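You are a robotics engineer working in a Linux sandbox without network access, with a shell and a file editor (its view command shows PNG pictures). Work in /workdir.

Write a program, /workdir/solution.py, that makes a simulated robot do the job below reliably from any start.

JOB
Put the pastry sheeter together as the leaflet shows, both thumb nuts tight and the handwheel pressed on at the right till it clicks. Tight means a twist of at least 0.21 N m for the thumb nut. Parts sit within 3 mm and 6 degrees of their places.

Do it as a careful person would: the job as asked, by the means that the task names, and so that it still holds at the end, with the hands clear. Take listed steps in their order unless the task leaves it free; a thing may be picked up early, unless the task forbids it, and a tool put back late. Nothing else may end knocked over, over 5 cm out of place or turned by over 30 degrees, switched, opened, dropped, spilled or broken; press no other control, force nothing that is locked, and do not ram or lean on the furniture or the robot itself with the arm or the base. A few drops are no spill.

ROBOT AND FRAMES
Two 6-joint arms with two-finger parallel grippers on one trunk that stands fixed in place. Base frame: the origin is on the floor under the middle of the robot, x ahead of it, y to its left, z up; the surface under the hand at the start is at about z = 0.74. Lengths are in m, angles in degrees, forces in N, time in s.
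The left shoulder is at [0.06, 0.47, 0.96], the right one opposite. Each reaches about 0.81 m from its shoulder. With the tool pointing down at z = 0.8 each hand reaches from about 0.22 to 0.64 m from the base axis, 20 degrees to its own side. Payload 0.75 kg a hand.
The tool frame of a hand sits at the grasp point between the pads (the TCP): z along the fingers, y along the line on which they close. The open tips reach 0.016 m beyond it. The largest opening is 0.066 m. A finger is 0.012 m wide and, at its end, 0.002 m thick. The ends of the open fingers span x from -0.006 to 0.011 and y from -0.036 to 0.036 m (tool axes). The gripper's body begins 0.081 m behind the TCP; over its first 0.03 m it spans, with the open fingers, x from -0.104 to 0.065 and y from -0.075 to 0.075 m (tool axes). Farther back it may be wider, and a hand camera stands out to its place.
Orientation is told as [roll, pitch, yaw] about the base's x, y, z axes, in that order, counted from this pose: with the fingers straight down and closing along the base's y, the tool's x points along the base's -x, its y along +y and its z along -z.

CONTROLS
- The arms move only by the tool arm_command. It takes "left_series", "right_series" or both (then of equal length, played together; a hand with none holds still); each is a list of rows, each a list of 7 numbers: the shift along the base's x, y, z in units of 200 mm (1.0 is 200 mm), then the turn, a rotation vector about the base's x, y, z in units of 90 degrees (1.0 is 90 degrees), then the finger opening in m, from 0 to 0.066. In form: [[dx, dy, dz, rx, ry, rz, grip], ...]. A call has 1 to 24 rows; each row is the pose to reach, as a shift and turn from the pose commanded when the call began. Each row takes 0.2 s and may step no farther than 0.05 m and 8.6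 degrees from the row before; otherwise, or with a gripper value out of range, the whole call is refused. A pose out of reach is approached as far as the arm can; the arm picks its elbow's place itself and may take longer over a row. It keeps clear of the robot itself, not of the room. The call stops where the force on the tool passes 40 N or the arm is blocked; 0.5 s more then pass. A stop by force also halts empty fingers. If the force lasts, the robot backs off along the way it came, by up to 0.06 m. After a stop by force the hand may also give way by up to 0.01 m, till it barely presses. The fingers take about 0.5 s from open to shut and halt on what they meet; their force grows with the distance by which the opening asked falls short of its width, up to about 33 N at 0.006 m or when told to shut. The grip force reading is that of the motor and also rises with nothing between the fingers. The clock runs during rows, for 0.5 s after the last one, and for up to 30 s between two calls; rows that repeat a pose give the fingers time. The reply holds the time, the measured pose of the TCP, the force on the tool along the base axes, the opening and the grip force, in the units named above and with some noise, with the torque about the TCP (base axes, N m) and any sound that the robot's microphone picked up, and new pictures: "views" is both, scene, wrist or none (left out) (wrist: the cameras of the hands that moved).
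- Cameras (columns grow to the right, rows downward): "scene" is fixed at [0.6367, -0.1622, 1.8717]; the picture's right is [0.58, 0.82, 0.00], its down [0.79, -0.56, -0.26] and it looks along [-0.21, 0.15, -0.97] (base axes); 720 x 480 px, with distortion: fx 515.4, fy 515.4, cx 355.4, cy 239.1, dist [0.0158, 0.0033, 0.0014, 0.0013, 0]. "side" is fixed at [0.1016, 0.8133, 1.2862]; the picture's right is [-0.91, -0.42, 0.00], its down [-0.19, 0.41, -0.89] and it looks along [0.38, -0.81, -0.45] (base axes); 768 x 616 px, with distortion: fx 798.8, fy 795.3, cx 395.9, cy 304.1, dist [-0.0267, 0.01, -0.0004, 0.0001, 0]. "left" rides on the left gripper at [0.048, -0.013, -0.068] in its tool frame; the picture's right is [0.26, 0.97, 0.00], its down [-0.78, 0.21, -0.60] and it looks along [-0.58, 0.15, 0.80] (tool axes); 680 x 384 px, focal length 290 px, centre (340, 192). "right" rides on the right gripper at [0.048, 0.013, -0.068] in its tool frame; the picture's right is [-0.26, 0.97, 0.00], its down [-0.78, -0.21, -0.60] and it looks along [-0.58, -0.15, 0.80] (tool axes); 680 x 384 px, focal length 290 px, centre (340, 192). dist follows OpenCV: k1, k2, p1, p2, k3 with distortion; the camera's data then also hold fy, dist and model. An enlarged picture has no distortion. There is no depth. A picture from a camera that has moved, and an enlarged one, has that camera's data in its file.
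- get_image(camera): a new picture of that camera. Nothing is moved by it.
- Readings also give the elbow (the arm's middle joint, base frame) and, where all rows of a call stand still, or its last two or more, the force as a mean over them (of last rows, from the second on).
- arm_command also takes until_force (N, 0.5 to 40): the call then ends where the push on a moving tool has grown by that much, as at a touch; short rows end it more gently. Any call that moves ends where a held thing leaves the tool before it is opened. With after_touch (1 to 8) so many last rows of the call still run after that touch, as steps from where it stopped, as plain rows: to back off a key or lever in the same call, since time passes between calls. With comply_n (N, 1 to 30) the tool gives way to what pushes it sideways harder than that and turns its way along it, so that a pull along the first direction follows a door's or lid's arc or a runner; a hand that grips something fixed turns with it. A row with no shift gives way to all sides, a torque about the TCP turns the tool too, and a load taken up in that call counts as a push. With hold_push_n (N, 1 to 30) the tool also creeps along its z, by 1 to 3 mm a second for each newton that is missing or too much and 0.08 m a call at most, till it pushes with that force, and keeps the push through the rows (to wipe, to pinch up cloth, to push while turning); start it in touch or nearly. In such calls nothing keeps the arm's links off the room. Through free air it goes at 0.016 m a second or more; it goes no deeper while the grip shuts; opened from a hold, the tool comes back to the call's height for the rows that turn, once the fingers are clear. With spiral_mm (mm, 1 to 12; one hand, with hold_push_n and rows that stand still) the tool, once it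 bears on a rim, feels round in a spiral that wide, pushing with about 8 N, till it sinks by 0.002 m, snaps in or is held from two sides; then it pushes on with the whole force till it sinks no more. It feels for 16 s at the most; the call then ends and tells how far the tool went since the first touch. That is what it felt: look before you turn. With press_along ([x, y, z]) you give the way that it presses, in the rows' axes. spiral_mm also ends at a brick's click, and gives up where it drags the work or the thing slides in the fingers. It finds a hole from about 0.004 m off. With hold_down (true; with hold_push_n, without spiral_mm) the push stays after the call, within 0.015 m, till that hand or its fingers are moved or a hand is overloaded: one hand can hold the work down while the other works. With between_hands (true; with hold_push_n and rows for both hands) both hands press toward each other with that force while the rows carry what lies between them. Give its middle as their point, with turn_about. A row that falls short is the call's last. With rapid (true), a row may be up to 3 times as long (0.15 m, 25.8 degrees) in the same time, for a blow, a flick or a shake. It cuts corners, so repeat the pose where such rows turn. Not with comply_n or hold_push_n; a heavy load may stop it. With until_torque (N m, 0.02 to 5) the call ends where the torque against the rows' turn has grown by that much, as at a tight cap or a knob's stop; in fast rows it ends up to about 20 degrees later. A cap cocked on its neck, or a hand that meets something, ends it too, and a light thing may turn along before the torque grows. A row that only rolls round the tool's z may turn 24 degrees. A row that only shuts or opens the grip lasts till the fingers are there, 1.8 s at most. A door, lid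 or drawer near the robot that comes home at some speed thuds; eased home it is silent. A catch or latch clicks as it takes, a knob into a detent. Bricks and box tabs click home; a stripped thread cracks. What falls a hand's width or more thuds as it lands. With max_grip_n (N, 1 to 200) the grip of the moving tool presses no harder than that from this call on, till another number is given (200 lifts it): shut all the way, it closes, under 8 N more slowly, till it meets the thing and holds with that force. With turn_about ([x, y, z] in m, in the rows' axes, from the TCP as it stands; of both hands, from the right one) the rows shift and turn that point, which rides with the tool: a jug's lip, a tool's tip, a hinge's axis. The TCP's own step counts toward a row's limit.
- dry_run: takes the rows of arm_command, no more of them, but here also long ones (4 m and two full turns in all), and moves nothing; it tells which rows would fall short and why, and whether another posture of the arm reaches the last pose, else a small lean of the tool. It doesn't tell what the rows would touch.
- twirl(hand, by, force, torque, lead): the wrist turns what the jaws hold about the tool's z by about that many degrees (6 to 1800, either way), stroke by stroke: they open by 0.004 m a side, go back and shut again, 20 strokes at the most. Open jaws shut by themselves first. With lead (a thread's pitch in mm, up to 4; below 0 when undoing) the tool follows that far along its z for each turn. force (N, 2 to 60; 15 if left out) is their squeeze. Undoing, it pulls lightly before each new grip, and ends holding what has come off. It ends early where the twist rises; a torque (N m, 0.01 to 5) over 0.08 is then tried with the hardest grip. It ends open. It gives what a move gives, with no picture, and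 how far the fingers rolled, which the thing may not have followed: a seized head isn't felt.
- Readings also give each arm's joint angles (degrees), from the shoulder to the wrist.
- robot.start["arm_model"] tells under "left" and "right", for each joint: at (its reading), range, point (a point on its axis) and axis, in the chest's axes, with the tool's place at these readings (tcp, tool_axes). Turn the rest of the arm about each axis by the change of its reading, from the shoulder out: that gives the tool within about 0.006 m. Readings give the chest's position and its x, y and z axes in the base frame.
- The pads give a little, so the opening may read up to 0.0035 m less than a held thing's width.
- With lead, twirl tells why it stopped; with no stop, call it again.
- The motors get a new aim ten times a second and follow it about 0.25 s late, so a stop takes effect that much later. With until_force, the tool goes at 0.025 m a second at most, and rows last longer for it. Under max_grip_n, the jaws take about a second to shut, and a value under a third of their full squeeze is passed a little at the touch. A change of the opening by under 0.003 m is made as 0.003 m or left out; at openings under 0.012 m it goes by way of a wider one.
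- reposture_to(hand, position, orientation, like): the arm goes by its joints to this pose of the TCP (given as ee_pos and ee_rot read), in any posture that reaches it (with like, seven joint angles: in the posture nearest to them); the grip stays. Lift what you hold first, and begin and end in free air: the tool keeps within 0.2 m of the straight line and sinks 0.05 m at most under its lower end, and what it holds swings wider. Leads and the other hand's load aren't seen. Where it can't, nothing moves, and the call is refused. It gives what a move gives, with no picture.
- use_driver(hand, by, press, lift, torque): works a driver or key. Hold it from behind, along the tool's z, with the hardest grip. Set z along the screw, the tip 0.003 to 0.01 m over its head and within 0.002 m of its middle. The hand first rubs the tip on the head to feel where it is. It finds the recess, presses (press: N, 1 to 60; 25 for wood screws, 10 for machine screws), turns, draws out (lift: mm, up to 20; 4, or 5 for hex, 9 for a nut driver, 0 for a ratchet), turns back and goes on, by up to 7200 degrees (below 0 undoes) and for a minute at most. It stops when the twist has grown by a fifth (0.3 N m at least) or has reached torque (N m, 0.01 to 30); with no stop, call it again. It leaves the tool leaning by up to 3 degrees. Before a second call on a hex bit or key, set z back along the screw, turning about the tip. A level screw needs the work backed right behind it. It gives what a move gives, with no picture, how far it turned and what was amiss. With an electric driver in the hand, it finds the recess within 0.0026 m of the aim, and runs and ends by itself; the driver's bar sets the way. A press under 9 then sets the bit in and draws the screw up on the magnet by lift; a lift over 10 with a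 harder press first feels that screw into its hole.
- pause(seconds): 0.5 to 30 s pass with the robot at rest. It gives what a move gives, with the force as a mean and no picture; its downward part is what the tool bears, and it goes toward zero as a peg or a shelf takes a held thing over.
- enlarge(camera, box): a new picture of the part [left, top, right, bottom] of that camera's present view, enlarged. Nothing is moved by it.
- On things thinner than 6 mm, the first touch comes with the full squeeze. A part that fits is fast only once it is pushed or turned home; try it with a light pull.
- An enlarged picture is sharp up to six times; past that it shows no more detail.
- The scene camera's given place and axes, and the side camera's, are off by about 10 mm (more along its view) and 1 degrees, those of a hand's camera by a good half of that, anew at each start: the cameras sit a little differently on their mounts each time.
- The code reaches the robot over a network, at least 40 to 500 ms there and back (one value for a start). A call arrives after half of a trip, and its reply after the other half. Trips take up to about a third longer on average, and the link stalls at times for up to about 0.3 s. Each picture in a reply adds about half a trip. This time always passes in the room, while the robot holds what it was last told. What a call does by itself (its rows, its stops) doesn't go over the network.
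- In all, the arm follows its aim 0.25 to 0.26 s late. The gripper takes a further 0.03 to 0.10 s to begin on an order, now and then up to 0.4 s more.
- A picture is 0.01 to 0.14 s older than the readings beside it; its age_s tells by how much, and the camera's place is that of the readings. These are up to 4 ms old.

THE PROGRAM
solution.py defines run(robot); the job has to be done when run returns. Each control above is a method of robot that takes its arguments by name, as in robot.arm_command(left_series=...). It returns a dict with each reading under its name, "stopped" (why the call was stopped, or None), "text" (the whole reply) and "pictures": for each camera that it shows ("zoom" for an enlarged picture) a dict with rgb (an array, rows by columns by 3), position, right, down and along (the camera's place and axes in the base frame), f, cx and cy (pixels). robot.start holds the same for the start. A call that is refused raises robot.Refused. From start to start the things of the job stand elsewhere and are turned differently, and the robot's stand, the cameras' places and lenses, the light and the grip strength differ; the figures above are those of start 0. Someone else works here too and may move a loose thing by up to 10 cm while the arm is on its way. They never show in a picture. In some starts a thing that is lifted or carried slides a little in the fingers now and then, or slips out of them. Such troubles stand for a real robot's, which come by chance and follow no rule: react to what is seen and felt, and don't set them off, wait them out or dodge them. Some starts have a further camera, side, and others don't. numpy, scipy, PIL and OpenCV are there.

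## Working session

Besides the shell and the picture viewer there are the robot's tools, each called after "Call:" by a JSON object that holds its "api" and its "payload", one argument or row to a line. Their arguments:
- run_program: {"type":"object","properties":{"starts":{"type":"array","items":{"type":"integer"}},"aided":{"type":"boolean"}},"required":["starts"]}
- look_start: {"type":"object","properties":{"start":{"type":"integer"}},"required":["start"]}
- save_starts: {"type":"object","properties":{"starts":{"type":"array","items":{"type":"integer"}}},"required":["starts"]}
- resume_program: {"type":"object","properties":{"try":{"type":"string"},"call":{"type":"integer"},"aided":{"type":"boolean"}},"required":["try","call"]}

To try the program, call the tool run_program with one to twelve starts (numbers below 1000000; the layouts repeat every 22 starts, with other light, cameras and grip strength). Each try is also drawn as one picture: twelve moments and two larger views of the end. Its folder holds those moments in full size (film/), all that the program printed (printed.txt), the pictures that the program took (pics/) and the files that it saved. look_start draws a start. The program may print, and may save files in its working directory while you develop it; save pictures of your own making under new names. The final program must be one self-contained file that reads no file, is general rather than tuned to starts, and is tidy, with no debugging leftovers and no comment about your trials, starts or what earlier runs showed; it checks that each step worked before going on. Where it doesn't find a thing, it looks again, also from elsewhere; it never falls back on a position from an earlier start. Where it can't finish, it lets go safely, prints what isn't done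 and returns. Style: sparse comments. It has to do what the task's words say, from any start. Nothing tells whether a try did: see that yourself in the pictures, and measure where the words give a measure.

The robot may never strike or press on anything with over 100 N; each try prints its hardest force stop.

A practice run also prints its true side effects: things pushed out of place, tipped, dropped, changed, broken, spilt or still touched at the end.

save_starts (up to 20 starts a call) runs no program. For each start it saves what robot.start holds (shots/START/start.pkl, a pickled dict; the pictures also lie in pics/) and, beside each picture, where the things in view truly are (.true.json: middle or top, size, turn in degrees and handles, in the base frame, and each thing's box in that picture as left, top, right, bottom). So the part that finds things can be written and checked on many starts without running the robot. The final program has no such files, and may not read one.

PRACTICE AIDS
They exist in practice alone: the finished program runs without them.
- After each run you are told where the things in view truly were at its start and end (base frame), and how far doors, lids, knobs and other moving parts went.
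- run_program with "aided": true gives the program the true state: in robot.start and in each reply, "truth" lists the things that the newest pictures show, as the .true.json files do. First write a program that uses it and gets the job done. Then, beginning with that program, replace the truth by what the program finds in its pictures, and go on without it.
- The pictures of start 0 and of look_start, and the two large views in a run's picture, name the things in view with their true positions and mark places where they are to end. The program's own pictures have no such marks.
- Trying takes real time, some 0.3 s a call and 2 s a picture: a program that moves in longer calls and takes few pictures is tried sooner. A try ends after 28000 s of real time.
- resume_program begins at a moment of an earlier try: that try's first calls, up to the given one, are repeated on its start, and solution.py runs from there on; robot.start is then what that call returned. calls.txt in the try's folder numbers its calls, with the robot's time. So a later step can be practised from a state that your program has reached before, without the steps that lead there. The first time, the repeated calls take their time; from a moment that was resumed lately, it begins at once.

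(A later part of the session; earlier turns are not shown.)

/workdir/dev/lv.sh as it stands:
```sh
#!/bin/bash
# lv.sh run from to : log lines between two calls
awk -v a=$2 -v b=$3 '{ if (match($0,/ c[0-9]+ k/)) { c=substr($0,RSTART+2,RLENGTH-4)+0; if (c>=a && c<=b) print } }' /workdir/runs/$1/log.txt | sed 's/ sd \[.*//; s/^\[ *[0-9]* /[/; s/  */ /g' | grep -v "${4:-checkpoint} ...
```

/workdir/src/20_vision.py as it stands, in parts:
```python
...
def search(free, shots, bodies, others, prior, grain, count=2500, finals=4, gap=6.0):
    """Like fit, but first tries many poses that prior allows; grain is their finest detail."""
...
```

```bash
cd /workdir; dev/lv.sh 049_start1255 85 185 'checkpoint\|sheeter\|adrift\|examine' 150; echo ------; dev/lv.sh 049_start1257 75 160 'checkpoint\|sheeter\|adrift\|examine' 150
```

```text
[c86 k36] == flour pan
[c87 k37] plan flour pan: left g199 w3 cost 8.4 via 0 [1.9, 4.7] tilt [30, 33] open 16 rel 2 
[c91 k37] recheck flour pan 0.95 0.95 n 303 p=[-131. -85.7 0.4] r=[-0.1 -0.1 0. ] by [1.05 0.33 0.41]
[c95 k38] at grasp [ 0.5 1.19 1.05 0.08 -0.35 -0.55]
[c96 k38] shut 1.9 of 2.6 force 32.7 [-1.09 1.1 1.64 0.18 -0.45 -0.6 ]
[c99 k38] feel 0.83 n 189 slip 1 [ 0.35 0.31 0.71 0.09 -0.02 0.1 ] sway [0. 0. 0. 0. 0. 0.]
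[c99 k39] == flour pan
[c100 k40] plan flour pan: left g224 w3 cost 4.5 via 0 [4.5] tilt [33] open 16 rel 0 
[c103 k40] sight left wrong 0.7 score 0.83 n 854 [-0.48 0.57 0.68 0.15 -0.08 -0.16]
[c104 k41] feel 0.86 n 198 slip 1 [ 0.02 0.03 -0.01 0.04 0.07 -0. ] sway [ 0.56 -0. 0.21 -0. -0.02 0. ]
[c105 k43] above [ 0.78 0.2 125.7 0.05 -0.41 -0.06]
[c106 k43] peck [ -0.56 0.08 109.3 0.31 0.35 -0.16]
[c109 k43] feel 0.85 n 197 slip 1 [ 0.02 -0.01 -0.04 -0.01 0.1 -0. ] sway [-0.1 0. -0.03 -0. 0. 0.01]
[c110 k45] above [-0.94 -0.46 12.3 -0.17 0.11 -0.05]
[c112 k45] sight left wrong 0.8 score 0.79 n 353 [-0.86 1.22 1.44 0.16 0. 0.1 ]
[c113 k46] feel 0.88 n 208 slip 1 [-0.97 -0. 0.55 -0.02 -0.02 -0.05] sway [ 0.53 -0.22 0.2 -0.01 -0.02 -0.01]
[c114 k48] above [ 1.04 0.74 12.92 0.21 -0.25 -0.09]
[c115 k48] peck [ 0.62 0.15 0.4 -0.07 -0. -0.07]
[c118 k48] feel 0.87 n 200 slip 1 [-0. 0.03 -0.23 -0.02 0.18 0.08] sway [-0.14 0.01 -0.05 0. 0. -0.01]
[c119 k50] down 0 [-0.4 -1.14 2.97 -0.12 -0.27 0.06]
[c120 k50] down 5 [ 0.85 -1.44 0.4 -0.54 -0.63 -0.1 ]
[c121 k50] centre [ 1.97 -1.16 1.58 -0.69 -0.78 -0.21]
[c122 k50] centre [ 3.14 -1.34 5.01 -0.95 -0.99 -0.17]
[c123 k50] centre [ 3.9 -0.88 6.85 -1.21 -1.12 -0.38]
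[c124 k50] centre [ 4.67 -0.71 8.47 -1.24 -1.2 -0.43]
[c125 k50] centre [ 5.51 0.09 8.94 -1.37 -1.27 -0.49]
[c130 k50] sight left wrong 0.7 score 0.84 n 1104 [-0.68 1.12 0.88 0.03 -0.1 0.04]
[c130 k51] inspect flour pan 0.88 n 332 [ 3.42 0.59 4.55 0.44 -8.19 -0.23]
[c133 k52] sight left wrong 0.6 score 0.83 n 1871 [-1.24 -0.56 0.27 0.02 -0.07 0.11]
[c133 k53] inspect flour pan 0.89 n 882 [ 4.14 -0.57 3.31 -0.01 -9.04 -0.42]
[c136 k54] sight left wrong 0.5 score 0.83 n 1384 [-0.72 -0.41 0.39 0.02 -0.01 0.08]
[c136 k55] inspect flour pan 0.73 n 1427 [ 3.76 -0.41 3.53 -0.64 -9. -1.17]
[c136 k56] TROUBLE the flour pan does not sit right
[c136 k56] == flour pan
[c137 k57] plan flour pan: left g166 w3 cost 12.1 via 0 [2.4, 8.2] tilt [18, 26] open 16 rel 2 
[c140 k57] recheck flour pan 0.91 0.91 n 308 p=[ 4.2 0.4 19.2] r=[-12.5 -0. 179.1] by [0.56 0.69 0.67]
[c143 k58] at grasp [ 0.38 -0.36 0.14 0.05 -0.03 -0.02]
[c144 k58] shut 1.9 of 2.6 force 33.0 [ 1.61 -1.55 -0.2 -0.29 -0.38 0.09]
[c147 k58] feel 0.84 n 152 slip 1 [ 0.39 -0.35 0.95 0.1 -0.38 -0.48] sway [-0.29 -0. -0.09 0.01 0.01 -0.02]
[c147 k60] == flour pan
[c148 k61] plan flour pan: left g224 w3 cost 8.2 via 0 [8.2] tilt [26] open 16 rel 2 
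[c150 k61] sight left wrong 0.5 score 0.79 n 649 [-0.42 0.23 0.47 0.03 0. -0.08]
[c151 k62] feel 0.80 n 191 slip 1 [-1.86 0.19 0.16 -0.18 0.22 0.09] sway [ 0.91 -0.52 0.4 -0.03 0. 0.04]
[c152 k64] above [ 0.1 -0.56 127.16 -0.2 -0.01 0.29]
[c153 k64] peck [ 1.26 1.1 114.14 -0.06 -0.34 -0.09]
[c155 k64] feel 0.80 n 196 slip 1 [ 0.02 -0.03 0.14 0.1 0.09 -0.06] sway [-0.13 -0.01 -0.24 -0.07 0.11 0.21]
[c156 k66] above [ 0.75 0.01 12.93 -0.08 -0.19 -0.03]
[c157 k66] sight left wrong 0.5 score 0.83 n 93 [-0.7 0.17 0.28 -0.03 0.09 0.02]
[c158 k67] feel 0.83 n 206 slip 1 [-0.33 -0.05 0.11 0.14 0.17 -0.06] sway [ 1.15 -0.1 0.13 -0.06 0.15 0.21]
[c159 k69] peck [ 0.81 0.43 1.7 -0. -0.42 0.07]
[c161 k69] feel 0.78 n 216 slip 1 [-0.04 0.02 0.03 0.18 0.17 0.1 ] sway [ 0.44 -0. -0.37 0.04 0.2 0.01]
[c162 k71] down 0 [-0. 0.45 3.49 -0.07 -0.23 0.08]
[c167 k71] sight left wrong 0.5 score 0.86 n 823 [-0.14 0.16 0.38 0.07 0.02 0.02]
[c167 k72] inspect flour pan 0.91 n 320 [ 0.65 -1.65 -0.3 0.84 -1.44 0.43]
[c174 k73] sight right wrong 0.6 score 0.77 n 1941 [-1.17 -1.24 -0.28 0.07 -0.16 0.07]
[c174 k74] inspect flour pan 0.85 n 867 [ 0.27 0.27 0.02 -0.06 -0.39 -0.27]
[c174 k75] == left lower bearing
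[c175 k76] plan left lower bearing: left g154 w34 cost 19.0 via 2 [0.0, 0.0, 0.7, 0.2, 0.8, 1.8] tilt [15, 15] open 47 rel 0 p=[-168.4 151.7 10.4] r=[
[c181 k76] recheck lower bearing 0.75 0.75 n 235 p=[-161.5 443.2 -6.2] r=[-89.5 4.1 -3.5] by [-1.12 0.06 -1.36]
[c181 k76] lying 0.75 rank 1.61 vs 1.63 p=[-161.4 443.2 -6.3] r=[-89.5 3.9 -3.3]
[c183 k77] at grasp [-0.71 1.08 1.38 0.11 0.04 0.03]
[c184 k77] shut 33.5 of 33.9 force 33.3 [-0.8 1.11 0.98 0.22 0.02 0.03]
------
[c75 k33] at grasp [-0.35 0.08 1.31 0.02 0.18 0.06]
[c76 k33] shut 43.7 of 44.8 force 33.0 [-0.52 -0.16 0.81 -0.08 0.08 0.06]
[c78 k33] feel 0.77 n 363 slip 1 [-0.73 0.4 0.68 -0.27 0.09 0.23] sway [0. 0. 0. 0. 0. 0.]
[c78 k34] == flour pan
[c79 k35] plan flour pan: right g224 w45 cost 1.3 via 0 [1.3] tilt [7] open 58 rel 0 
[c82 k35] sight right wrong 0.8 score 0.83 n 50 [ 0.34 0.03 0.17 -0.01 -0.1 0.02]
[c85 k36] sight right wrong 0.7 score 0.83 n 374 [-0.11 1.28 1.86 -0.17 -0.09 -0.12]
[c88 k37] feel 0.88 n 432 slip 1 [-0.21 0.01 0.39 -0.01 -0.25 -0.24] sway [-0.69 -0.24 -0.16 -0.01 0.03 -0.07]
[c89 k39] above [ 0.88 -1.28 126.9 0.11 -0.05 -0.16]
[c90 k39] above [ 0.09 0.58 125.72 0.21 -0.15 0.04]
[c91 k39] peck [ 1.43 -0.26 114.01 0.21 -0.16 0.02]
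[c93 k39] feel 0.88 n 431 slip 1 [-0.01 -0.06 0.08 0.07 -0.1 -0.03] sway [ 0.22 0.05 0.1 -0. 0.01 0.02]
[c94 k41] above [ 1.46 -0.97 12.95 0.06 -0.12 -0.16]
[c95 k41] above [-0.55 -0.28 10.18 -0.24 0.28 -0.05]
[c96 k41] sight right wrong 0.8 score 0.84 n 310 [-0.04 0.84 1.64 -0.16 -0.18 0.06]
[c97 k42] feel 0.83 n 420 slip 1 [-0.25 -0.05 4.89 0.08 0.2 0.27] sway [-0.21 -0.29 -0.02 -0.01 0.06 0.03]
[c98 k44] peck [0.59 0.07 0.45 0.2 0.2 0.05]
[c100 k44] feel 0.84 n 416 slip 1 [ 0.13 -0.02 -0.02 0.06 0.03 0.02] sway [0.19 0.22 0.11 0.02 0.05 0.01]
[c101 k46] down 0 [ 0.59 1.22 0.89 0.14 0.01 -0.06]
[c102 k46] centre [ 0.39 -0.77 0.97 0.04 0.11 -0.06]
[c103 k46] centre [1.52 0.65 1.67 0.14 0.12 0.04]
[c104 k46] centre [ 2.84 -0.46 1.55 0.24 0.01 -0.16]
[c109 k46] sight right wrong 0.8 score 0.76 n 1158 [-0.03 0.89 1.43 -0.22 -0.2 0.06]
[c109 k47] inspect flour pan 0.78 n 373 [ 1.68 -3.02 2.3 0.33 -1.63 -0.12]
[c112 k48] sight right wrong 0.6 score 0.75 n 1440 [-0.79 -0.84 -0.35 -0.06 -0.08 -0.02]
[c112 k49] inspect flour pan 0.75 n 826 [ 2.55 -1.09 2.31 -0.1 -5.97 -0.15]
[c115 k50] sight right wrong 0.5 score 0.73 n 2297 [-0.01 -1.67 0.25 0.03 0.03 0.1 ]
[c115 k51] inspect flour pan 0.71 n 1241 [ 2.48 -0.99 2.45 0.16 -6.02 -0.05]
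[c115 k52] TROUBLE the flour pan does not sit right
[c115 k52] == flour pan
[c116 k53] plan flour pan: right g199 w3 cost 4.4 via 0 [0.4, 2.2] tilt [31, 31] open 16 rel 0 
[c119 k53] recheck flour pan 0.83 0.83 n 219 p=[ 2.6 -0.6 18.2] r=[-11.9 -0.2 179.1] by [-0.14 0.42 0.76]
[c121 k54] at grasp [-0.42 0.49 1.05 0.21 0.06 0.24]
[c122 k54] shut 1.8 of 2.6 force 32.8 [ 0.24 0.87 1.23 0.23 -0.11 0.24]
[c126 k54] feel 0.67 n 225 slip 1 [-0.13 0.06 0.37 0.31 0.01 -0.06] sway [-0.09 0.05 -0.05 -0.01 -0.04 0.03]
[c126 k56] == flour pan
[c127 k57] plan flour pan: right g224 w3 cost 2.1 via 0 [2.1] tilt [30] open 16 rel 2 
[c130 k57] sight right wrong 0.5 score 0.00 n 0 [0. 0. 0. 0. 0. 0.]
[c133 k58] sight right wrong 0.5 score 0.84 n 397 [ 0.2 -1.11 0.47 0. 0.05 0.11]
[c137 k59] feel 0.72 n 262 slip 1 [-0.83 0.01 0.21 0.07 0.23 0.08] sway [-0.26 0.17 0.25 -0.04 -0.05 -0.02]
[c138 k61] above [ 1.32 0.18 126.61 -0.18 -0.28 0.1 ]
[c139 k61] peck [ 1.38 0.36 113.17 -0.07 -0.27 -0.01]
[c142 k61] feel 0.71 n 258 slip 1 [ 0.05 0. -0.15 -0.02 0.06 -0.03] sway [ 0.03 -0.02 0.19 -0.01 -0.06 -0.02]
[c143 k63] above [ 0.5 0.3 12.67 -0.05 -0.3 -0.07]
[c144 k63] above [-0.56 -0.1 11.7 -0.16 0.04 0.03]
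[c146 k63] sight right wrong 0.5 score 0.88 n 321 [ 0.24 -1.07 0.37 -0.09 0.01 -0.06]
[c147 k64] feel 0.64 n 242 slip 8 [-0.27 0.01 0.26 -0.03 -0.04 0.01] sway [ 0.05 0.07 -0.18 0.03 0.08 0.09]
[c148 k66] peck [-0.31 0.48 -0.07 0.2 -0.03 0.14]
[c151 k66] feel 0.63 n 235 slip 8 [ 0.09 -0.04 -0.14 -0.01 0.11 -0.01] sway [-0. -0.02 -0.07 0.05 0.01 0.01]
[c152 k68] down 0 [-0.38 0.64 0.07 0.12 0.17 -0.33]
[c153 k68] centre [-0.84 0.03 0.24 0.12 0.34 -0.43]
[c157 k68] sight right wrong 0.5 score 0.80 n 512 [-0.19 -0.82 0.35 -0.23 -0.05 -0.07]
[c157 k69] inspect flour pan 0.89 n 239 [-0.78 -1.14 0.22 0.16 0.25 -0.41]
```

```bash
cd /workdir; python3 - <<'P'
import glob, re
import numpy as np
def vec(l): 
    m = re.findall(r'\[([-\d\. e]+)\]', l.split(']',1)[1]); return np.array(m[0].split(), float)
print('GUARD')
for f in sorted(glob.glob('runs/03[5-9]_*/log.txt') + glob.glob('runs/04*_*/log.txt')):
    L = open(f).read().split('\n'); on = False; rec = None; out = []
    for l in L:
        if '== ' in l: on = 'finger guard' in l
        if not on: continue
        m = re.search(r'plan finger guard: (\w+) g(\d+) .*tilt \[(\d+), (\d+)\]', l)
        if m: rec = [m.group(1)[0] + m.group(2) + '/' + m.group(4)]; out.append(rec)
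        if rec is None: continue
        if 'peck' in l: v = vec(l); rec.append(f'({v[0]:.1f},{v[1]:.1f},{v[2]:.0f})')
        if 'TROUBLE' in l: rec.append('FAIL ' + l.split('TROUBLE')[1][17:40])
    if out: print(f[5:18].replace('_start', ':').split('/')[0], ' | '.join(' '.join(r) for r in out)[:170])
P
```

```text
GUARD
035:135 r23/0 (0.4,0.1,22)
035:136 r23/0 (1.1,-0.8,23)
035:137 l19/30 (0.9,0.9,20)
035:138 r27/30 (0.5,0.3,20)
035:142 l23/0 (1.0,-0.7,23)
035:144 r23/0 (0.8,0.4,26) (1.2,-0.8,22)
035:146 r19/30 (0.9,0.7,23)
035:147 r23/0 (0.0,0.2,23)
035:148 l19/30 (1.1,-0.3,23)
035:149 r15/30 (-0.1,1.0,29) (-0.6,1.6,29) (0.4,-0.7,21)
035:150 r24/45 (0.5,1.1,27) (0.2,-0.2,26) FAIL  does not sit right | r7/45 (0.5,0.5,22)
035:151 r12/45 (3.0,1.5,33) (3.0,1.1,33) (0.9,1.9,29) (-0.1,-0.4,23)
036:139 r23/0 (0.3,0.6,22)
036:141 l7/45 (0.9,0.5,22)
036:143 r15/30 (0.4,-0.5,20)
036:145 l23/0 (0.7,-0.3,22)
036:154 l7/45 (0.0,-0.1,24)
036:155 r24/45 (0.5,2.2,28) (-0.5,-1.2,19)
036:156 r19/30 (1.4,-0.2,23)
036:168 r23/0 (0.2,0.6,22)
036:172 r24/45 (0.2,-0.4,23)
039:157 r23/0 (1.3,0.8,26) (1.2,-0.5,24)
039:158 r23/0 (0.8,2.0,25) (0.1,0.2,29) (0.8,0.6,21)
039:159 r27/30 (1.5,0.6,23)
039:160 l27/30 FAIL  stopped: stopped in ro FAIL l short | l27/30 | l27/30 (0.5,0.3,21)
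039:161 r23/0 (0.3,1.1,23) (-0.7,-0.0,23)
039:162 r12/45 (-0.3,0.2,23)
039:163 l19/30 (0.0,-0.2,24)
039:164 l23/0 (-0.0,-0.4,22)
039:169 r23/0 (0.6,0.1,24)
039:174 r19/30 (1.7,3.5,34) (0.9,-1.5,22)
039:175 r23/0 (0.9,-0.2,24)
039:190 r23/0 (-0.2,1.1,23)
046:1210 r19/30 (-0.9,0.2,21)
046:1213 r23/0 (0.5,-0.9,21)
046:1214 r19/30 (1.3,0.7,23)
046:1215 r21/30 (1.2,1.1,23)
046:1216 r27/30 (1.1,1.8,31) (0.8,2.0,30) (0.7,-1.1,22)
046:1217 r23/0 (1.2,0.7,24)
046:1218 r24/45 (1.0,0.7,28) (1.6,0.6,28) (0.8,0.6,28) (1.1,0.8,27) (1.2,0.3,28) (0.4,1.1,28) FAIL  does not enter (0.7,1.1,28) (0.7,0.8,27) (0.7,1.3,28) (1.4,0.5,30) (0.9,1.3,30)
046:1219 l19/30 (0.6,-1.3,27) (-0.1,-0.0,27)
046:1220 l23/0 (1.3,0.5,25)
046:1224 r23/0 (1.0,0.1,22)
046:1225 r23/0 (0.8,0.7,23)
046:1231 r23/0 (0.8,-0.6,23)
047:1233 l15/30 (0.7,1.2,20)
047:1234 r19/30 (0.0,0.2,20)
047:1240 r24/45 (0.1,0.1,23)
047:1241 l15/30 (2.3,-1.6,34) (1.1,-0.9,24) (0.5,-0.3,23)
047:1243 r15/30 (0.8,1.2,25)
047:1244 r23/0 (0.2,0.1,22)
047:1245 l23/0 (0.5,-0.3,19)
047:1248 l23/0 (0.8,-0.5,23)
047:1249 r27/30 (0.2,4.0,29) (-0.9,-0.8,22)
047:1250 r12/45 (0.4,-1.7,19)
047:1251 r15/30 (0.7,0.5,23)
049:1255 l7/45 (1.2,-0.7,26)
049:1256 r15/30 (-0.0,0.2,21)
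049:1257 r23/0 (0.6,1.1,23)
049:1261 r23/0 (-0.3,1.7,25) FAIL  does not sit right | l7/45 (0.3,-0.5,24)
049:1262 l7/45 (1.0,0.5,24)
049:1268 r23/0 (-0.1,2.1,26) FAIL  does not sit right | r7/45 (-0.9,0.9,22)
049:1269 r23/0 (0.4,-0.0,24)
049:1271 r23/0 (1.1,1.9,32) (0.2,-0.7,27)
049:1272 r24/45 (0.5,-0.0,23)
049:1273 r15/30 (0.7,2.6,29) (0.1,-0.1,22)
049:1275 r23/0 (1.8,-0.7,23)
```

```bash
cd /workdir; python3 - <<'P'
import glob, re
import numpy as np
def vec(l): 
    m = re.findall(r'\[([-\d\. e]+)\]', l.split(']',1)[1]); return np.array(m[0].split(), float)
for f in sorted(glob.glob('runs/039_*/log.txt') + glob.glob('runs/04*_*/log.txt')):
    L = open(f).read().split('\n'); on = False; rec = []
    for l in L:
        if '== ' in l: on = 'flour pan' in l
        if not on: continue
        if '  down ' in l and 'set' not in l: v = vec(l); rec.append(f'D({v[0]:.1f},{v[1]:.1f},{v[2]:.1f})')
        if '  centre' in l: v = vec(l); rec.append(f'c({v[0]:.1f},{v[1]:.1f},{v[2]:.1f})')
        if 'inspect' in l: v = vec(l); last = f'I({v[0]:.1f},{v[1]:.1f})'; rec = [r for r in rec if r[0] != 'I'] + [last]
        if 'TROUBLE' in l: rec.append('FAIL')
    if rec: print(f[5:18].replace('_start', ':').split('/')[0], ' '.join(rec)[:190])
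P
sed -n '/    def readings/,/    def hover/p' src/60_arm.py | head -230
```

```text
039:157 D(-1.2,1.6,1.9) c(-0.8,1.1,2.0) c(-0.7,1.2,2.0) c(-0.1,0.4,2.2) I(0.0,-0.3)
039:158 FAIL D(0.2,0.5,0.4) c(0.1,0.6,0.4) c(0.1,0.6,0.4) c(0.1,0.5,0.3) c(0.1,0.5,0.3) c(0.1,0.5,0.3) I(0.9,1.0)
039:159 FAIL D(-0.5,-0.5,1.6) c(-0.6,-0.5,1.1) c(-0.8,-0.7,2.2) c(-0.8,-0.7,2.2) c(-0.8,-0.7,2.2) c(-0.8,-0.7,2.2) I(0.0,-0.6)
039:160 D(-1.5,-0.1,2.1) I(0.0,-1.1)
039:161 D(-0.5,-0.7,0.1) c(-0.5,-0.4,0.5) I(-0.4,-0.2)
039:162 D(-0.9,-1.9,1.1) c(-0.6,-0.5,1.3) I(0.2,-0.0)
039:163 D(-0.6,0.9,3.1) D(0.3,0.1,0.5) I(-0.1,0.3)
039:164 D(0.2,-0.4,2.4) FAIL D(-1.1,-1.2,0.7) c(-1.0,-1.1,0.7) c(-0.3,0.5,0.8) I(-0.4,0.4)
039:169 D(-0.2,-0.9,2.1) D(0.8,1.6,0.7) c(-0.2,-0.1,1.6) I(-0.3,0.3)
039:174 D(-0.6,1.2,1.0) c(-0.1,0.7,2.3) c(-0.3,0.3,2.3) I(-0.5,1.0)
039:175 D(0.4,-0.2,0.2) I(-0.4,-0.6)
039:190 D(0.3,0.0,1.6) I(-0.7,-0.4)
046:1210 D(-0.5,0.8,1.7) c(0.3,-0.5,1.6) I(-0.5,0.0)
046:1213 D(-0.7,0.4,1.2) I(-0.7,-0.4)
046:1214 D(-0.7,-0.9,2.6) D(0.0,0.2,1.0) I(0.1,-0.1)
046:1215 FAIL D(0.5,-1.7,1.0) c(2.0,0.3,0.8) I(0.6,0.6)
046:1216 D(1.1,1.0,4.9) D(0.5,0.6,0.8) c(1.9,-0.3,2.4) FAIL D(-1.0,1.2,0.4) c(-1.0,1.4,0.2) c(-1.0,0.4,1.7) I(-0.6,0.2)
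046:1217 D(-1.5,-0.0,0.8) I(-0.0,0.8)
046:1218 D(-0.5,-0.2,2.8) I(0.2,-1.1)
046:1219 D(0.1,-0.5,1.8) I(0.4,0.0)
046:1220 D(0.4,-1.5,3.0) c(0.4,0.4,4.0) I(-0.4,-1.2)
046:1224 D(-0.2,0.0,0.9) I(-0.2,-0.3)
046:1225 D(-0.2,-0.7,2.0) c(1.3,0.8,2.1) c(2.9,-0.0,2.5) FAIL D(-1.6,-0.7,2.3) D(-0.1,0.9,-2.6) c(-0.6,0.6,-1.1) c(-1.0,-0.0,-0.5) FAIL D(-0.4,-0.0,2.5) D(-0.2,0.5,0.6) I(-0.8,0.1)
046:1231 D(-0.2,-0.4,0.8) I(-0.3,-0.5)
047:1233 D(-1.1,3.4,3.3) c(-1.0,1.4,3.0) c(-0.1,0.1,2.3) I(0.0,-0.7)
047:1234 D(-0.1,-0.7,1.7) c(-0.3,-0.2,0.8) FAIL D(-0.1,-2.9,0.3) c(-0.1,-1.8,0.1) c(-0.3,-1.7,0.3) c(-0.3,-1.5,0.3) c(-0.3,-1.5,0.3) c(-0.3,-1.5,0.3) I(-0.3,1.5)
047:1240 D(-0.3,0.6,1.5) c(-0.4,0.1,1.9) I(0.7,1.2)
047:1241 D(-0.8,0.7,0.4) c(-0.6,-0.8,-0.2) c(-0.8,0.1,1.0) I(0.2,-0.8)
047:1243 D(0.0,-0.8,0.7) c(0.1,-0.5,0.5) c(0.1,-0.4,0.3) I(-0.1,-0.2)
047:1244 D(-0.5,0.3,1.1) I(-0.6,-0.3)
047:1245 D(-0.8,-0.1,0.0) I(-0.6,-0.1)
047:1248 D(-1.4,0.1,1.7) I(-0.3,1.4)
047:1249 D(-0.3,-1.7,0.9) c(-0.2,-1.4,1.0) c(-0.4,-1.1,1.4) c(-0.3,-0.8,1.1) c(-0.3,0.2,1.8) I(-0.2,0.6)
047:1250 D(-0.8,-1.0,1.9) c(0.1,0.8,4.1) c(0.4,0.1,3.7) I(-0.0,0.5)
047:1251 D(-1.4,1.9,0.7) c(-1.4,1.4,0.9) c(-1.3,1.2,0.9) c(-0.9,1.4,1.7) c(-0.6,1.1,1.7) c(-0.4,0.9,1.7) I(-0.3,0.5)
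047:1252 D(-0.8,-0.4,2.5) D(-0.5,0.3,0.4) FAIL D(0.4,0.2,2.9) I(-0.1,-0.6)
049:1255 D(-0.4,-1.1,3.0) D(0.8,-1.4,0.4) c(2.0,-1.2,1.6) c(3.1,-1.3,5.0) c(3.9,-0.9,6.8) c(4.7,-0.7,8.5) c(5.5,0.1,8.9) FAIL D(-0.0,0.5,3.5) I(0.3,0.3)
049:1256 D(-0.9,-0.3,3.1) I(-0.2,0.6)
049:1257 D(0.6,1.2,0.9) c(0.4,-0.8,1.0) c(1.5,0.7,1.7) c(2.8,-0.5,1.6) FAIL D(-0.4,0.6,0.1) c(-0.8,0.0,0.2) I(-0.7,-0.5)
049:1261 D(-0.4,-0.6,1.2) c(-0.0,0.9,2.3) c(0.3,0.4,2.2) I(0.1,0.3)
049:1262 D(-0.2,-1.7,2.6) c(0.0,-2.3,1.9) c(0.4,-1.9,1.3) c(0.8,-0.8,1.4) c(0.8,-0.8,1.5) c(0.9,-0.0,1.1) I(0.3,0.2)
049:1268 D(-0.4,0.1,1.2) I(-0.3,-0.2)
049:1269 D(-0.3,-0.7,2.0) c(-0.4,-0.2,2.0) I(-0.7,0.4)
049:1271 D(-0.5,0.2,1.5) I(-0.1,1.7)
049:1272 D(-0.6,-0.8,-1.4) c(-0.5,0.3,-0.4) I(0.1,0.5)
049:1273 D(-1.0,0.2,1.7) I(0.6,0.4)
049:1274 D(-0.2,0.2,1.2) I(-0.5,0.3)
049:1275 D(-0.6,-0.4,1.7) I(0.4,-1.1)
    def readings(self, T, near):
        q = self.model.joints(inv(self.fix) @ T, near)
        if q is None or self.chain.slack(q) < 2 * DEG or np.abs(q - near).max() > 40 * DEG:
            raise Trouble(f'the {self.side} arm cannot go straight there')
        return q

    def trace(self, poses):
        """Readings along straight lines from the tool through the poses."""
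        path, last = [self.q], self.tool
        for T in poses:
            step = offset(T, last)
            count = int(max(norm(step[:3]) / 0.02, norm(step[3:]) / (7 * DEG))) + 1
            for share in np.arange(1, count + 1) / count:
                path.append(self.spare_shoulder(self.readings(moved(last, step * share), path[-1]), path[-1]))
            last = T
        return path[1:]

    def spare_shoulder(self, q, near):
        """Where the shoulder cannot lift, the other joints do and the tool leans a little."""
        rise = near[1] - q[1]
        if rise <= 0 or self.burden(near, self.weight) < self.STICKS:
            return q
        J = self.chain.jacobian((q + near) / 2)[1] * np.repeat([1, 0.02], 3)[:, None]
        return q + np.insert(np.linalg.lstsq(np.delete(J, 1, 1), -rise * J[:, 1], rcond=None)[0], 1, rise)

    def line(self, *poses, pace=0.011, grip=None, free=True):
        self.follow(self.trace(poses), pace, grip, free)

    def reach(self, T, tolerance, tries=3, grip=None):
        """Goes straight to T through free air and corrects until it is within tolerance."""
        for _ in range(tries):
            error = offset(T, self.tool)
            if norm(error[:3]) + 0.03 * norm(error[3:]) < tolerance and grip in (None, self.grip):
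                break
            self.line(T, grip=grip)
        return norm(offset(T, self.tool)[:3])

    def tuck(self, terrain):
        """Draws the load in by the elbow and the wrist alone, so that the shoulder can lift it."""
        steps = np.array([(0, 0, -elbow, -roll * self.q[3] / DEG, pitch, roll * self.q[3] / DEG) for elbow in range(0, 40, 3)
                          for roll in (0, 0.5, 1) for pitch in range(0, 80, 8)]) * DEG
        steps = steps[(self.chain.slack(self.q + steps) >= min(6 * DEG, self.chain.slack(self.q))) & ~self.barred(self.q + steps)]
        excess = np.maximum(self.burden(self.q + steps, self.weight) - self.LIFTS + 0.4, 0)
        for step in steps[np.argsort(norm(steps, axis=1) + 5 * excess)]:
            path = [self.q + step * [0, 0, 0.2, 0, 0, 0], self.q + step]
            if all(terrain.clearance(self.outline(self.model.tool(q), self.opening)) > 2 for q in np.linspace(*path, 8)):
                return self.follow(path, 0.02, free=False)
        if self.burden(self.q, self.weight) > self.STICKS:
            raise Trouble(f'the {self.side} arm cannot lift its load')

    def travel(self, goal, terrain, grip=None):
        """Swings to the readings goal, rising at the shoulder as far as the obstacles ask."""
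        self.fix = np.eye(4)
        if self.burden(self.q, self.weight) > self.LIFTS and np.abs(goal - self.q).max() > 10 * DEG:
            self.tuck(terrain)
        opening = max(self.opening, grip or 0)
        up = -np.eye(6)[1] * DEG
        count = int(np.abs(goal - self.q).max() / (2.5 * DEG)) + 3
        shares, lifts = np.linspace(0, 1, count), np.zeros(count)
        for k, share in enumerate(shares):
            q = self.q + share * (goal - self.q)
            spare = min(0.012, 0.02 * np.abs(goal - self.q).max() * min(share, 1 - share) / (6 * DEG) - 0.008)
            while (terrain.headroom(self.outline(self.model.tool(q), opening))[-1] < spare
                   or share > 0 and self.barred(q[None])[0]):
                q, lifts[k] = q + 1.5 * up, lifts[k] + 1.5
                if lifts[k] > 60:
                    raise Trouble(f'no free way for the {self.side} arm')
        lifts = np.maximum(lifts, np.maximum(np.r_[lifts[1:], 0], np.r_[0, lifts[:-1]]))
        ramps = np.array([(a, b) for a in range(0, 64, 1) for b in range(0, 64, 1)])
        fits = (ramps[:, :1] + np.outer(ramps[:, 1] - ramps[:, 0], shares) >= lifts).all(1)
        uphill = 1000 * (self.burden(goal, self.weight)[0] > self.LIFTS)
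        first, last = min(ramps[fits], key=lambda r: r @ r + uphill * max((self.q - goal)[1] / DEG - r[0] + r[1], 0))
        path = [self.q + first * up] * (2 if first else 0) + [goal + last * up] * (2 if last else 0)
        self.follow(path + [goal], 0.04, grip)
        if self.adrift:
            self.synchronise()

    def go(self, T, terrain, grip=None):
        self.fix = np.eye(4)
        q, cost = self.postures(T[None])
        if np.isinf(cost[0]):
            raise Trouble(f'out of reach for the {self.side} arm')
        self.travel(self.model.joints(T, q[0]) if cost[0] < 1 else q[0], terrain, grip)

    def above(self, T, terrain, margin=-1):
        """The tool's pose T, raised until the hand and its load are clear by that margin."""
        return moved(T, Z * max(0.002 - terrain.headroom(self.outline(T, self.opening))[margin], 0))

    def hover(self, T, terrain):
```

```bash
cd /workdir; for r in 047_start1234 047_start1252 039_start164 046_start1225; do echo "--- $r"; grep -B22 -m2 "TROUBLE the flour" runs/$r/log.txt | sed 's/ sd \[.*//; s/^\[ *[0-9]* /[/; s/  */ /g' | grep "plan\|peck\|feel\|down\|centre\|inspect\|TROU" | cut -c1-130; done; sed -n '/    def follow/,/    def readings/p' src/60_arm.py
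```

```text
--- 047_start1234
[c81 k35] plan flour pan: right g224 w3 cost 3.7 via 0 [3.7] tilt [31] open 16 rel 1 
[c86 k36] feel 0.83 n 187 slip 1 [ 0.28 0.06 -0.04 0.11 -0.01 -0.03] sway [-0.05 -0.05 -0.03 -0. -0.02 0.01]
[c88 k38] peck [ -0.18 -0.21 114.93 -0.05 0.05 0.13]
[c91 k38] feel 0.84 n 187 slip 1 [ 1.78 -0. -1.01 0.08 0.01 -0.01] sway [ 0.03 -0.4 -0. -0.01 -0.01 0.01]
[c97 k41] feel 0.83 n 177 slip 1 [ 0.22 -0. -0.15 -0.02 0.01 -0.04] sway [ 0.21 -0.05 0.08 0. 0.01 -0.01]
[c98 k43] peck [ 0.25 -0.05 1.08 0.13 0. -0.19]
[c101 k43] feel 0.86 n 163 slip 1 [ 0.11 -0.07 -0.14 0.01 0.03 -0.08] sway [ 0.13 -0.04 0.05 0. 0. -0. ]
[c102 k45] down 0 [-0.14 -0.73 1.72 -0. -0.14 -0.18]
[c103 k45] centre [-0.26 -0.23 0.78 -0.01 -0.05 -0.13]
[c108 k46] inspect flour pan 0.92 n 311 [-0.31 2.33 0.41 -0.12 -0.02 0.19]
[c111 k48] inspect flour pan 0.89 n 738 [ 0.02 2.72 -0.04 -0.01 -0.61 0.27]
[c114 k50] inspect flour pan 0.88 n 1285 [ 0.04 2.69 -0.04 0.03 -0.56 0.32]
[c114 k51] TROUBLE the flour pan does not sit right
--- 047_start1252
[c99 k47] feel 0.91 n 464 slip 1 [-0.19 -0.09 0.25 -0.08 -0.11 -0.24] sway [-0.46 -0.34 -0.03 -0.04 0.05 0.08]
[c103 k49] peck [ 1.14 -0.56 112.88 0.01 -0.11 -0.28]
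[c105 k49] feel 0.86 n 459 slip 1 [ 0.05 -0.05 0.07 -0.04 -0.07 -0.03] sway [ 0.49 0.01 0.11 -0.08 0.02 -0.08]
[c108 k52] feel 0.83 n 407 slip 1 [-0.22 -0.01 0.13 -0.04 0.12 0.01] sway [ 0.16 -0.73 0.16 -0.02 0.06 0.01]
[c110 k54] peck [ 1.23 -0.31 0.9 0.03 -0.11 -0.37]
[c112 k54] feel 0.83 n 404 slip 1 [-0. -0.01 0.03 0. 0. 0. ] sway [ 0.09 0. 0.05 0.01 0.07 -0.02]
[c113 k56] down 0 [-0.79 -0.42 2.48 -0.06 -0.24 0.01]
[c114 k56] down 5 [-0.46 0.26 0.38 0.05 -0.35 0.09]
[c119 k57] inspect flour pan 0.94 n 365 [ 0.85 2.72 3.64 0.45 -7.34 -0.49]
[c122 k59] inspect flour pan 0.86 n 820 [ 1.01 2.58 3.13 0.06 -8.2 -0.41]
[c125 k61] inspect flour pan 0.71 n 1234 [ 0.49 2.2 2.51 0.16 -6.18 -0.42]
[c125 k62] TROUBLE the flour pan does not sit right
--- 039_start164
[c76 k33] feel 0.85 n 98 slip 1 [ 0.33 -0.35 -0.37 -0.13 0.1 -0.62] sway [0. 0. 0. 0. 0. 0.]
[c77 k35] plan flour pan: right g224 w3 cost 8.6 via 0 [8.6] tilt [31] open 16 rel 2 
[c80 k36] feel 0.82 n 218 slip 1 [-0.12 0.16 -0.15 0.04 0.01 -0.03] sway [ 0.32 -0.03 -0.18 -0.09 0.15 0.1 ]
[c82 k38] peck [ -0.61 -0.19 112.05 -0.12 -0.16 0.04]
[c84 k38] feel 0.85 n 239 slip 1 [-0.06 0.01 -0.09 0.06 0.05 0. ] sway [ 0.21 -0.02 0.65 0.06 0.11 0.01]
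[c87 k41] feel 0.83 n 218 slip 1 [-0.23 -0.03 0.03 0.13 0.01 0.04] sway [ 0.36 -0.05 -0.53 0.05 0.2 -0.06]
[c88 k43] peck [ 1.34 0.35 0.82 -0.05 -0.08 -0.16]
[c90 k43] feel 0.84 n 222 slip 1 [ 0.2 -0.01 0.06 0.07 0.03 -0. ] sway [ 0.3 0.04 -0.2 0.03 0.12 0.02]
[c91 k45] down 0 [ 0.18 -0.44 2.35 0.15 -0.17 0.13]
[c95 k46] inspect flour pan 0.78 n 173 [ 1.89 -2.69 -0.67 -0.48 -4.9 0.25]
[c98 k48] inspect flour pan 0.71 n 564 [ 1.6 -3.8 1.84 -0.26 -6.44 0.2 ]
[c101 k50] inspect flour pan 0.89 n 1155 [ 1.49 -0.89 3.1 -0.02 -8.58 0.51]
[c101 k51] TROUBLE the flour pan does not sit right
--- 046_start1225
[c96 k37] feel 0.93 n 379 slip 1 [-0.43 0.02 -0.05 0.04 -0.14 -0.09] sway [-0.27 -0.64 -0.19 -0.03 -0. 0.05]
[c99 k39] peck [ 0.34 0.34 111.72 -0.15 0.14 0.03]
[c101 k39] feel 0.87 n 380 slip 1 [-0.09 -0.03 0.01 0.01 0.04 0.03] sway [ 0.05 -0.15 -0.01 -0. -0. -0. ]
[c105 k42] feel 0.87 n 378 slip 1 [ 0.04 -0. 0.08 0.03 0.1 -0. ] sway [ 0.03 0. 0.01 0. -0. -0. ]
[c107 k44] peck [ 0.03 -0.23 0.97 -0.29 -0.02 0.04]
[c109 k44] feel 0.85 n 379 slip 1 [-0.01 -0. -0.02 0.03 0.05 0.02] sway [-0. -0. -0. 0. -0. -0.]
[c110 k46] down 0 [-0.16 -0.74 2.01 0.16 -0.38 0.13]
[c111 k46] centre [ 1.27 0.83 2.11 0.27 -0.48 0.13]
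[c112 k46] centre [ 2.86 -0.01 2.52 0.37 -0.58 0.02]
[c117 k47] inspect flour pan 0.93 n 351 [ 2.47 -0.13 3.58 0.42 -7.37 0.05]
[c120 k49] inspect flour pan 0.85 n 839 [ 2.72 -0.19 3.11 0.13 -8.67 0.17]
[c123 k51] inspect flour pan 0.86 n 1399 [ 2.68 -0.18 3.17 0.12 -8.64 0.15]
[c123 k52] TROUBLE the flour pan does not sit right
[c148 k59] feel 0.72 n 248 slip 1 [-0.7 -0.02 0.44 0.01 0.05 -0.03] sway [-0.28 0.17 0.03 0. 0.05 -0.03]
[c151 k61] peck [ -0.61 0.23 111.86 0.05 0.14 0.13]
[c154 k61] feel 0.70 n 239 slip 1 [ 0.19 0.04 -0.11 -0.02 0. -0.05] sway [ 0.23 -0.04 0.16 0.02 -0.02 -0.12]
[c158 k64] feel 0.68 n 230 slip 1 [ 0.06 -0.07 0.02 0.07 0.01 -0.02] sway [-0.61 -0.02 -0.16 0.01 0.01 -0.11]
[c160 k66] peck [ 2.66 2.48 1.96 0.47 -0.42 -0.08]
[c163 k66] feel 0.67 n 227 slip 1 [ 1.49 0.03 -0.94 0.01 -0.01 0.03] sway [ 0.51 -0.35 0.05 0.01 -0.02 -0.09]
[c164 k68] down 0 [-1.62 -0.73 2.32 -0.16 -0.06 -0.14]
[c165 k68] down 5 [-0.05 0.95 -2.56 0.05 -0.13 -0.19]
[c166 k68] centre [-0.59 0.57 -1.08 0.17 -0.29 -0.19]
[c167 k68] centre [-0.96 -0.03 -0.48 0.17 -0.29 -0.09]
[c172 k69] inspect flour pan 0.93 n 300 [-0.87 1.44 0.98 -0.24 -0.06 -0.25]
[c176 k71] inspect flour pan 0.84 n 658 [-0.6 2.39 0.12 0.05 -0.27 0.03]
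[c180 k73] inspect flour pan 0.84 n 1151 [-0.68 2.61 0.15 -0.14 -0.45 -0.14]
[c180 k74] TROUBLE the flour pan does not sit right
    def follow(self, path, pace, grip=None, free=True):
        """Goes through the readings in path; a free move, with no contact, teaches the friction model."""
        before, last = self.q, path[-2] if len(path) > 1 else self.q
        aims, ways = self.leads([self.q, *path], pace)
        aims += aims[-1:] * 2 * (pace > 0.015)
        self.send(aims, [self.grip if grip is None else grip] * len(aims))
        moves(self, before, path, aims, ways, free) #DBG
        if free:
            self._learn(ways * ((path[-1] - last) * ways > 2 * self.JITTER), np.abs(self.q - before).max())

    def stroke(self, path, opening):
        """Opens, goes back along a close-set path of readings, grips and follows it. Tells whether it got there."""
        aims, grips = [], []
        for leg, grip in ((path[::-1], opening), (path, 0)):
            rows = [aims[-1] if aims else self.aim]
            for a, b in zip(leg, leg[1:]):
                sag, band = self.play(b)
                rows.append(b - sag + np.sign(b - a) * band)
            aims += rows + rows[-1:] * (grip > 0)
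            grips += [grip] * (len(aims) - len(grips))
        try:
            self.send(aims, grips)
        except Trouble:
            return False
        return True

    def press(self, T, force):
        """Bears on something with the fingertips while the tool stays at T: each joint is led by its share."""
        q = self.trace([T])[-1]
        tool, points, axes = self.chain.forward(q + self.model.bias)
        torque = (axes * np.cross(apply(tool, TIP) - points, force @ self.model.base[:3, :3])).sum(1)
        aims = self._divide(self.aim, q - self.play(q)[0] + self.YIELD * torque, 0.01)
        self.send(aims + aims[-1:], [self.grip] * (len(aims) + 1))
        log('  press', force, 'torque', torque, 'lead', (self.aim - self.q + self.play(q)[0]) / DEG, 'off', offset(self.tool, T) / UNITS) #DBG

    def wrench(self, point):
        """The force on the tool and its torque about a world point; both include the joints' friction."""
        R = self.model.base[:3, :3]
        force = R @ self.reply[self.side + '_contact_force']
        return force, R @ self.reply[self.side + '_moment'] + np.cross(self.tool[:3, 3] - point, force)

    def _learn(self, ways, travel):
        self.unsure += (min(travel / (60 * DEG), 1) * 0.25 + 0.05) ** 2 * self.JITTER[:, None, None] ** 2 * np.eye(2)
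        sag, band = self.play(self.q)
        surprises = self.q - self.aim - sag + ways * band
        if (np.abs(surprises) > 5 * self.JITTER + band * (ways == 0)).any():
            log('  adrift', surprises / DEG) #DBG
            self.adrift = True
        if np.abs(surprises).max() > 4 * DEG:
            self.synchronise()
            raise Trouble(f'the {self.side} arm fell short')
        surprises = np.clip(surprises, -3 * self.JITTER, 3 * self.JITTER)
        for i in np.flatnonzero(ways):
            h = np.array([1, -ways[i]])
            gain = self.unsure[i] @ h / (h @ self.unsure[i] @ h + self.JITTER[i] ** 2)
            self.sag[i] += gain[0] * surprises[i]
            self.band[i] = np.clip(self.band[i] + gain[1] * surprises[i], -0.5 * self.BAND[i], self.BAND[i])
            self.unsure[i] -= np.outer(gain, h @ self.unsure[i])

    def readings(self, T, near):
```

```bash
cd /workdir; sed -n '/    def missing/,/^    def [a-z_]*(self.*):$/p' src/80_cell.py | head -12; grep -n "def " src/80_cell.py src/70_find.py; sed -n '/    def rummage/,/^$/p' src/80_cell.py; sed -n '/^def moved/,/^$/p' src/00_math.py; cat dev/core.py; cat dev/ed.py
```

```text
    def missing(self, kind):
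        return sum(s.kind is kind for s in self.seats) - sum(p.kind is kind for p in self.parts)

    def from_above(self, view):
src/80_cell.py:3:def around(place, extent):
src/80_cell.py:10:    def __init__(self, robot):
src/80_cell.py:16:    def set_up(self):
src/80_cell.py:34:    def bodies(self, *without):
src/80_cell.py:37:    def terrain(self, *without):
src/80_cell.py:40:    def park(self, arm):
src/80_cell.py:44:    def take_turn(self, arm):
src/80_cell.py:49:    def viewpoints(self, arm, target, distances, floor, count=1500):
src/80_cell.py:67:    def calibrate(self, arm):
src/80_cell.py:90:    def missing(self, kind):
src/80_cell.py:93:    def from_above(self, view):
src/80_cell.py:97:    def overview(self):
src/80_cell.py:109:    def witness(self, body):
src/80_cell.py:115:    def follow_sheeter(self):
src/80_cell.py:137:    def closer(self, shot, camera, points):
src/80_cell.py:140:    def examine(self, shot, camera, kinds, place, radius, fits=lying):
src/80_cell.py:154:    def hunt(self, shot, camera, kinds):
src/80_cell.py:172:    def rummage(self, shot, camera, kind, count):
src/80_cell.py:185:    def confirm(self, shot, part, reach):
src/70_find.py:7:def plan_view(shot, view, xs, ys, z):
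src/70_find.py:15:def find_mat(shot):
src/70_find.py:37:def locate_scene(shot, others=()):
src/70_find.py:43:def beyond_mat(point):
src/70_find.py:49:def settle(kind, T):
src/70_find.py:63:def resting(part, shift, angle, rise=1.0 * MM):
src/70_find.py:69:def gripped(T, tool, slip, settled=False):
src/70_find.py:76:def search_held(part, tool, shots, others, prior, grain, count):
src/70_find.py:94:def colours(rgb, white):
src/70_find.py:105:def whiteness(shot):
src/70_find.py:117:def silhouette(size, project, bodies):
src/70_find.py:126:def tint(shot, part, others):
src/70_find.py:134:    def mask(bodies):
src/70_find.py:160:def guesses(shot, kind, rests, place, radius, count):
src/70_find.py:193:def lying(shot, kind, place, radius, others):
src/70_find.py:206:def tumbled(shot, kind, place, radius, others):
src/70_find.py:224:def tell_ends(shots, part, others):
src/70_find.py:231:def appraise(shot, part, located, others, trust=0.0):
src/70_find.py:242:def identify(shot, kind, place, radius, others, trust=0.0, fits=lying):
src/70_find.py:252:def reluctance(shot, part, T):
src/70_find.py:262:def clashes(part, others, leeway=4 * MM):
src/70_find.py:275:def patches(shot, kind, known):
src/70_find.py:282:    def project(P):
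    def rummage(self, shot, camera, kind, count):
        """Looks for a part that has landed on other things: where it fell, and where its colour shows."""
        terrain = Terrain(self.bodies() + [MAT])
        known = self.bodies() if kind.colour == 'steel' else [p for p in self.parts if p.kind.colour == kind.colour]
        places = [(terrain.first_hit(shot.T[:3, 3], place), 0.016 if kind.small else 0.05)
                  for place, _ in itertools.islice(patches(shot, kind, known), 3 * count)]
        if kind.fall is not None:
            places.sort(key=lambda p: norm(p[0][:2] - kind.fall[:2]) > 0.12)
            places.insert(count - 1, (terrain.first_hit(kind.fall, kind.fall * [1, 1, 0]), 0.035 if kind.small else 0.08))
        for place, radius in places[:count]:
            if self.missing(kind):
                self.examine(shot, camera, [kind], place, radius, tumbled)

def moved(T, step, about=None):
    """T shifted by step[:3] and turned by step[3:], both in the outer frame's axes."""
    about = T[:3, 3] if about is None else about
    R = turn(step[3:]) if len(step) > 3 else np.eye(3)
    return pose(about + R @ (T[:3, 3] - about) + step[:3], R @ T[:3, :3])

import os,glob,sys,pickle,time,json
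sys.path.insert(0,'/workdir'); sys.path.insert(0,'/workdir/dev')
for _f in sorted(glob.glob('/workdir/'+os.environ.get('SRC','src')+'/*.py')):
    exec(compile(open(_f).read(),_f,'exec'))
from sheet import sheet
np.set_printoptions(suppress=True,precision=2,linewidth=170)
def load(run,name='log.pkl'): return pickle.load(open(f'/workdir/runs/{run}/{name}','rb'))
def draw(shot,view,bodies,others=(),up=1,gap=3,gamma=0.8,crop=None,reach=0.6*MM):
    im=(255*(view.rgb[...,::-1]/255.)**gamma).astype(np.uint8)
    im=cv2.resize(im,None,fx=up,fy=up,interpolation=cv2.INTER_CUBIC)
    one=Shot(shot.T,[view],shot.riders); allp=[]
    for b in bodies:
        P,t=one.visible(view,b,others,gap)
        if not len(P): continue
        m=Matches(one,view,b,P,t,reach); s=m.support(); allp.append(m.uv)
        for (u,v),q in zip((m.uv+0.5)*up-0.5,s):
            cv2.circle(im,(int(round(u*16)),int(round(v*16))),int(8*up**.5),(0,255,0) if q>0.4 else (255,0,255),-1,cv2.LINE_AA,4)
    if crop is not None and allp:
        p=np.vstack(allp)*up; lo=np.maximum(p.min(0)-crop,0).astype(int); hi=(p.max(0)+crop).astype(int)
        im=im[lo[1]:hi[1],lo[0]:hi[0]]
    return im
from truth import truth
def start(s): return pickle.load(open(f'/workdir/shots/{s}/start.pkl','rb'))
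def true_world(things):
    g=[t for t in things if t['name']=='finger guard'][0]; R=turn(Z*(g['yaw']+90)*DEG)
    return pose(np.r_[g['centre'][:2],0.755]+R@X*0.170,R)
_K={}
def kinds():
    if not _K: _K.update(make_kinds())
    return _K
def unpack(e):
    name,T,margin,corners=e
    if corners is not None:
        s=Shape()
        for c in corners: s.solid(c/MM)
        return Body(s.done(),T,name,margin)
    if name in kinds(): return Part(kinds()[name],T)
    return {'frame':FRAME,'mat':MAT,'holders':HOLDERS,'leaflet':LEAFLET}[name]
def kept(run,n):
    d=pickle.load(open(sorted(glob.glob(f'/workdir/runs/{run}*/keep/{n:03d}.pkl'),key=len)[0],'rb'))
    vs=[View(dict(rgb=cv2.imdecode(j,1)[...,::-1].copy(),f=f,cx=c[0]+.5,cy=c[1]+.5)) for j,f,c in d['views']]
    return Shot(d['T'],vs,[unpack(e) for e in d['riders']]),[unpack(e) for e in d['bodies']],[unpack(e) for e in d['others']]
def loadall(p):
    out=[]
    with open(p,'rb') as f:
        while True:
            try: out.append(pickle.load(f))
            except EOFError: return out
exec(open('/workdir/dev/harness.py').read())
class NoRobot: Refused=KeyError
def job_at(run,call): return restore(NoRobot(),run,call)
def cks(run): return sorted(int(f.split('ck_')[1][:-4]) for f in glob.glob(f'/workdir/runs/{run}/ck_*.pkl'))
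def job_near(run,call): return job_at(run,max([c for c in cks(run) if c<=call] or cks(run)[:1]))
def sub(path, a, b, n=1):
    import glob
    path = glob.glob('/workdir/src/'+path+'*')[0] if path[0].isdigit() else path
    s=open(path).read(); assert s.count(a)>=1, (path,a); open(path,'w').write(s.replace(a,b) if n==0 else s.replace(a,b,n))
```

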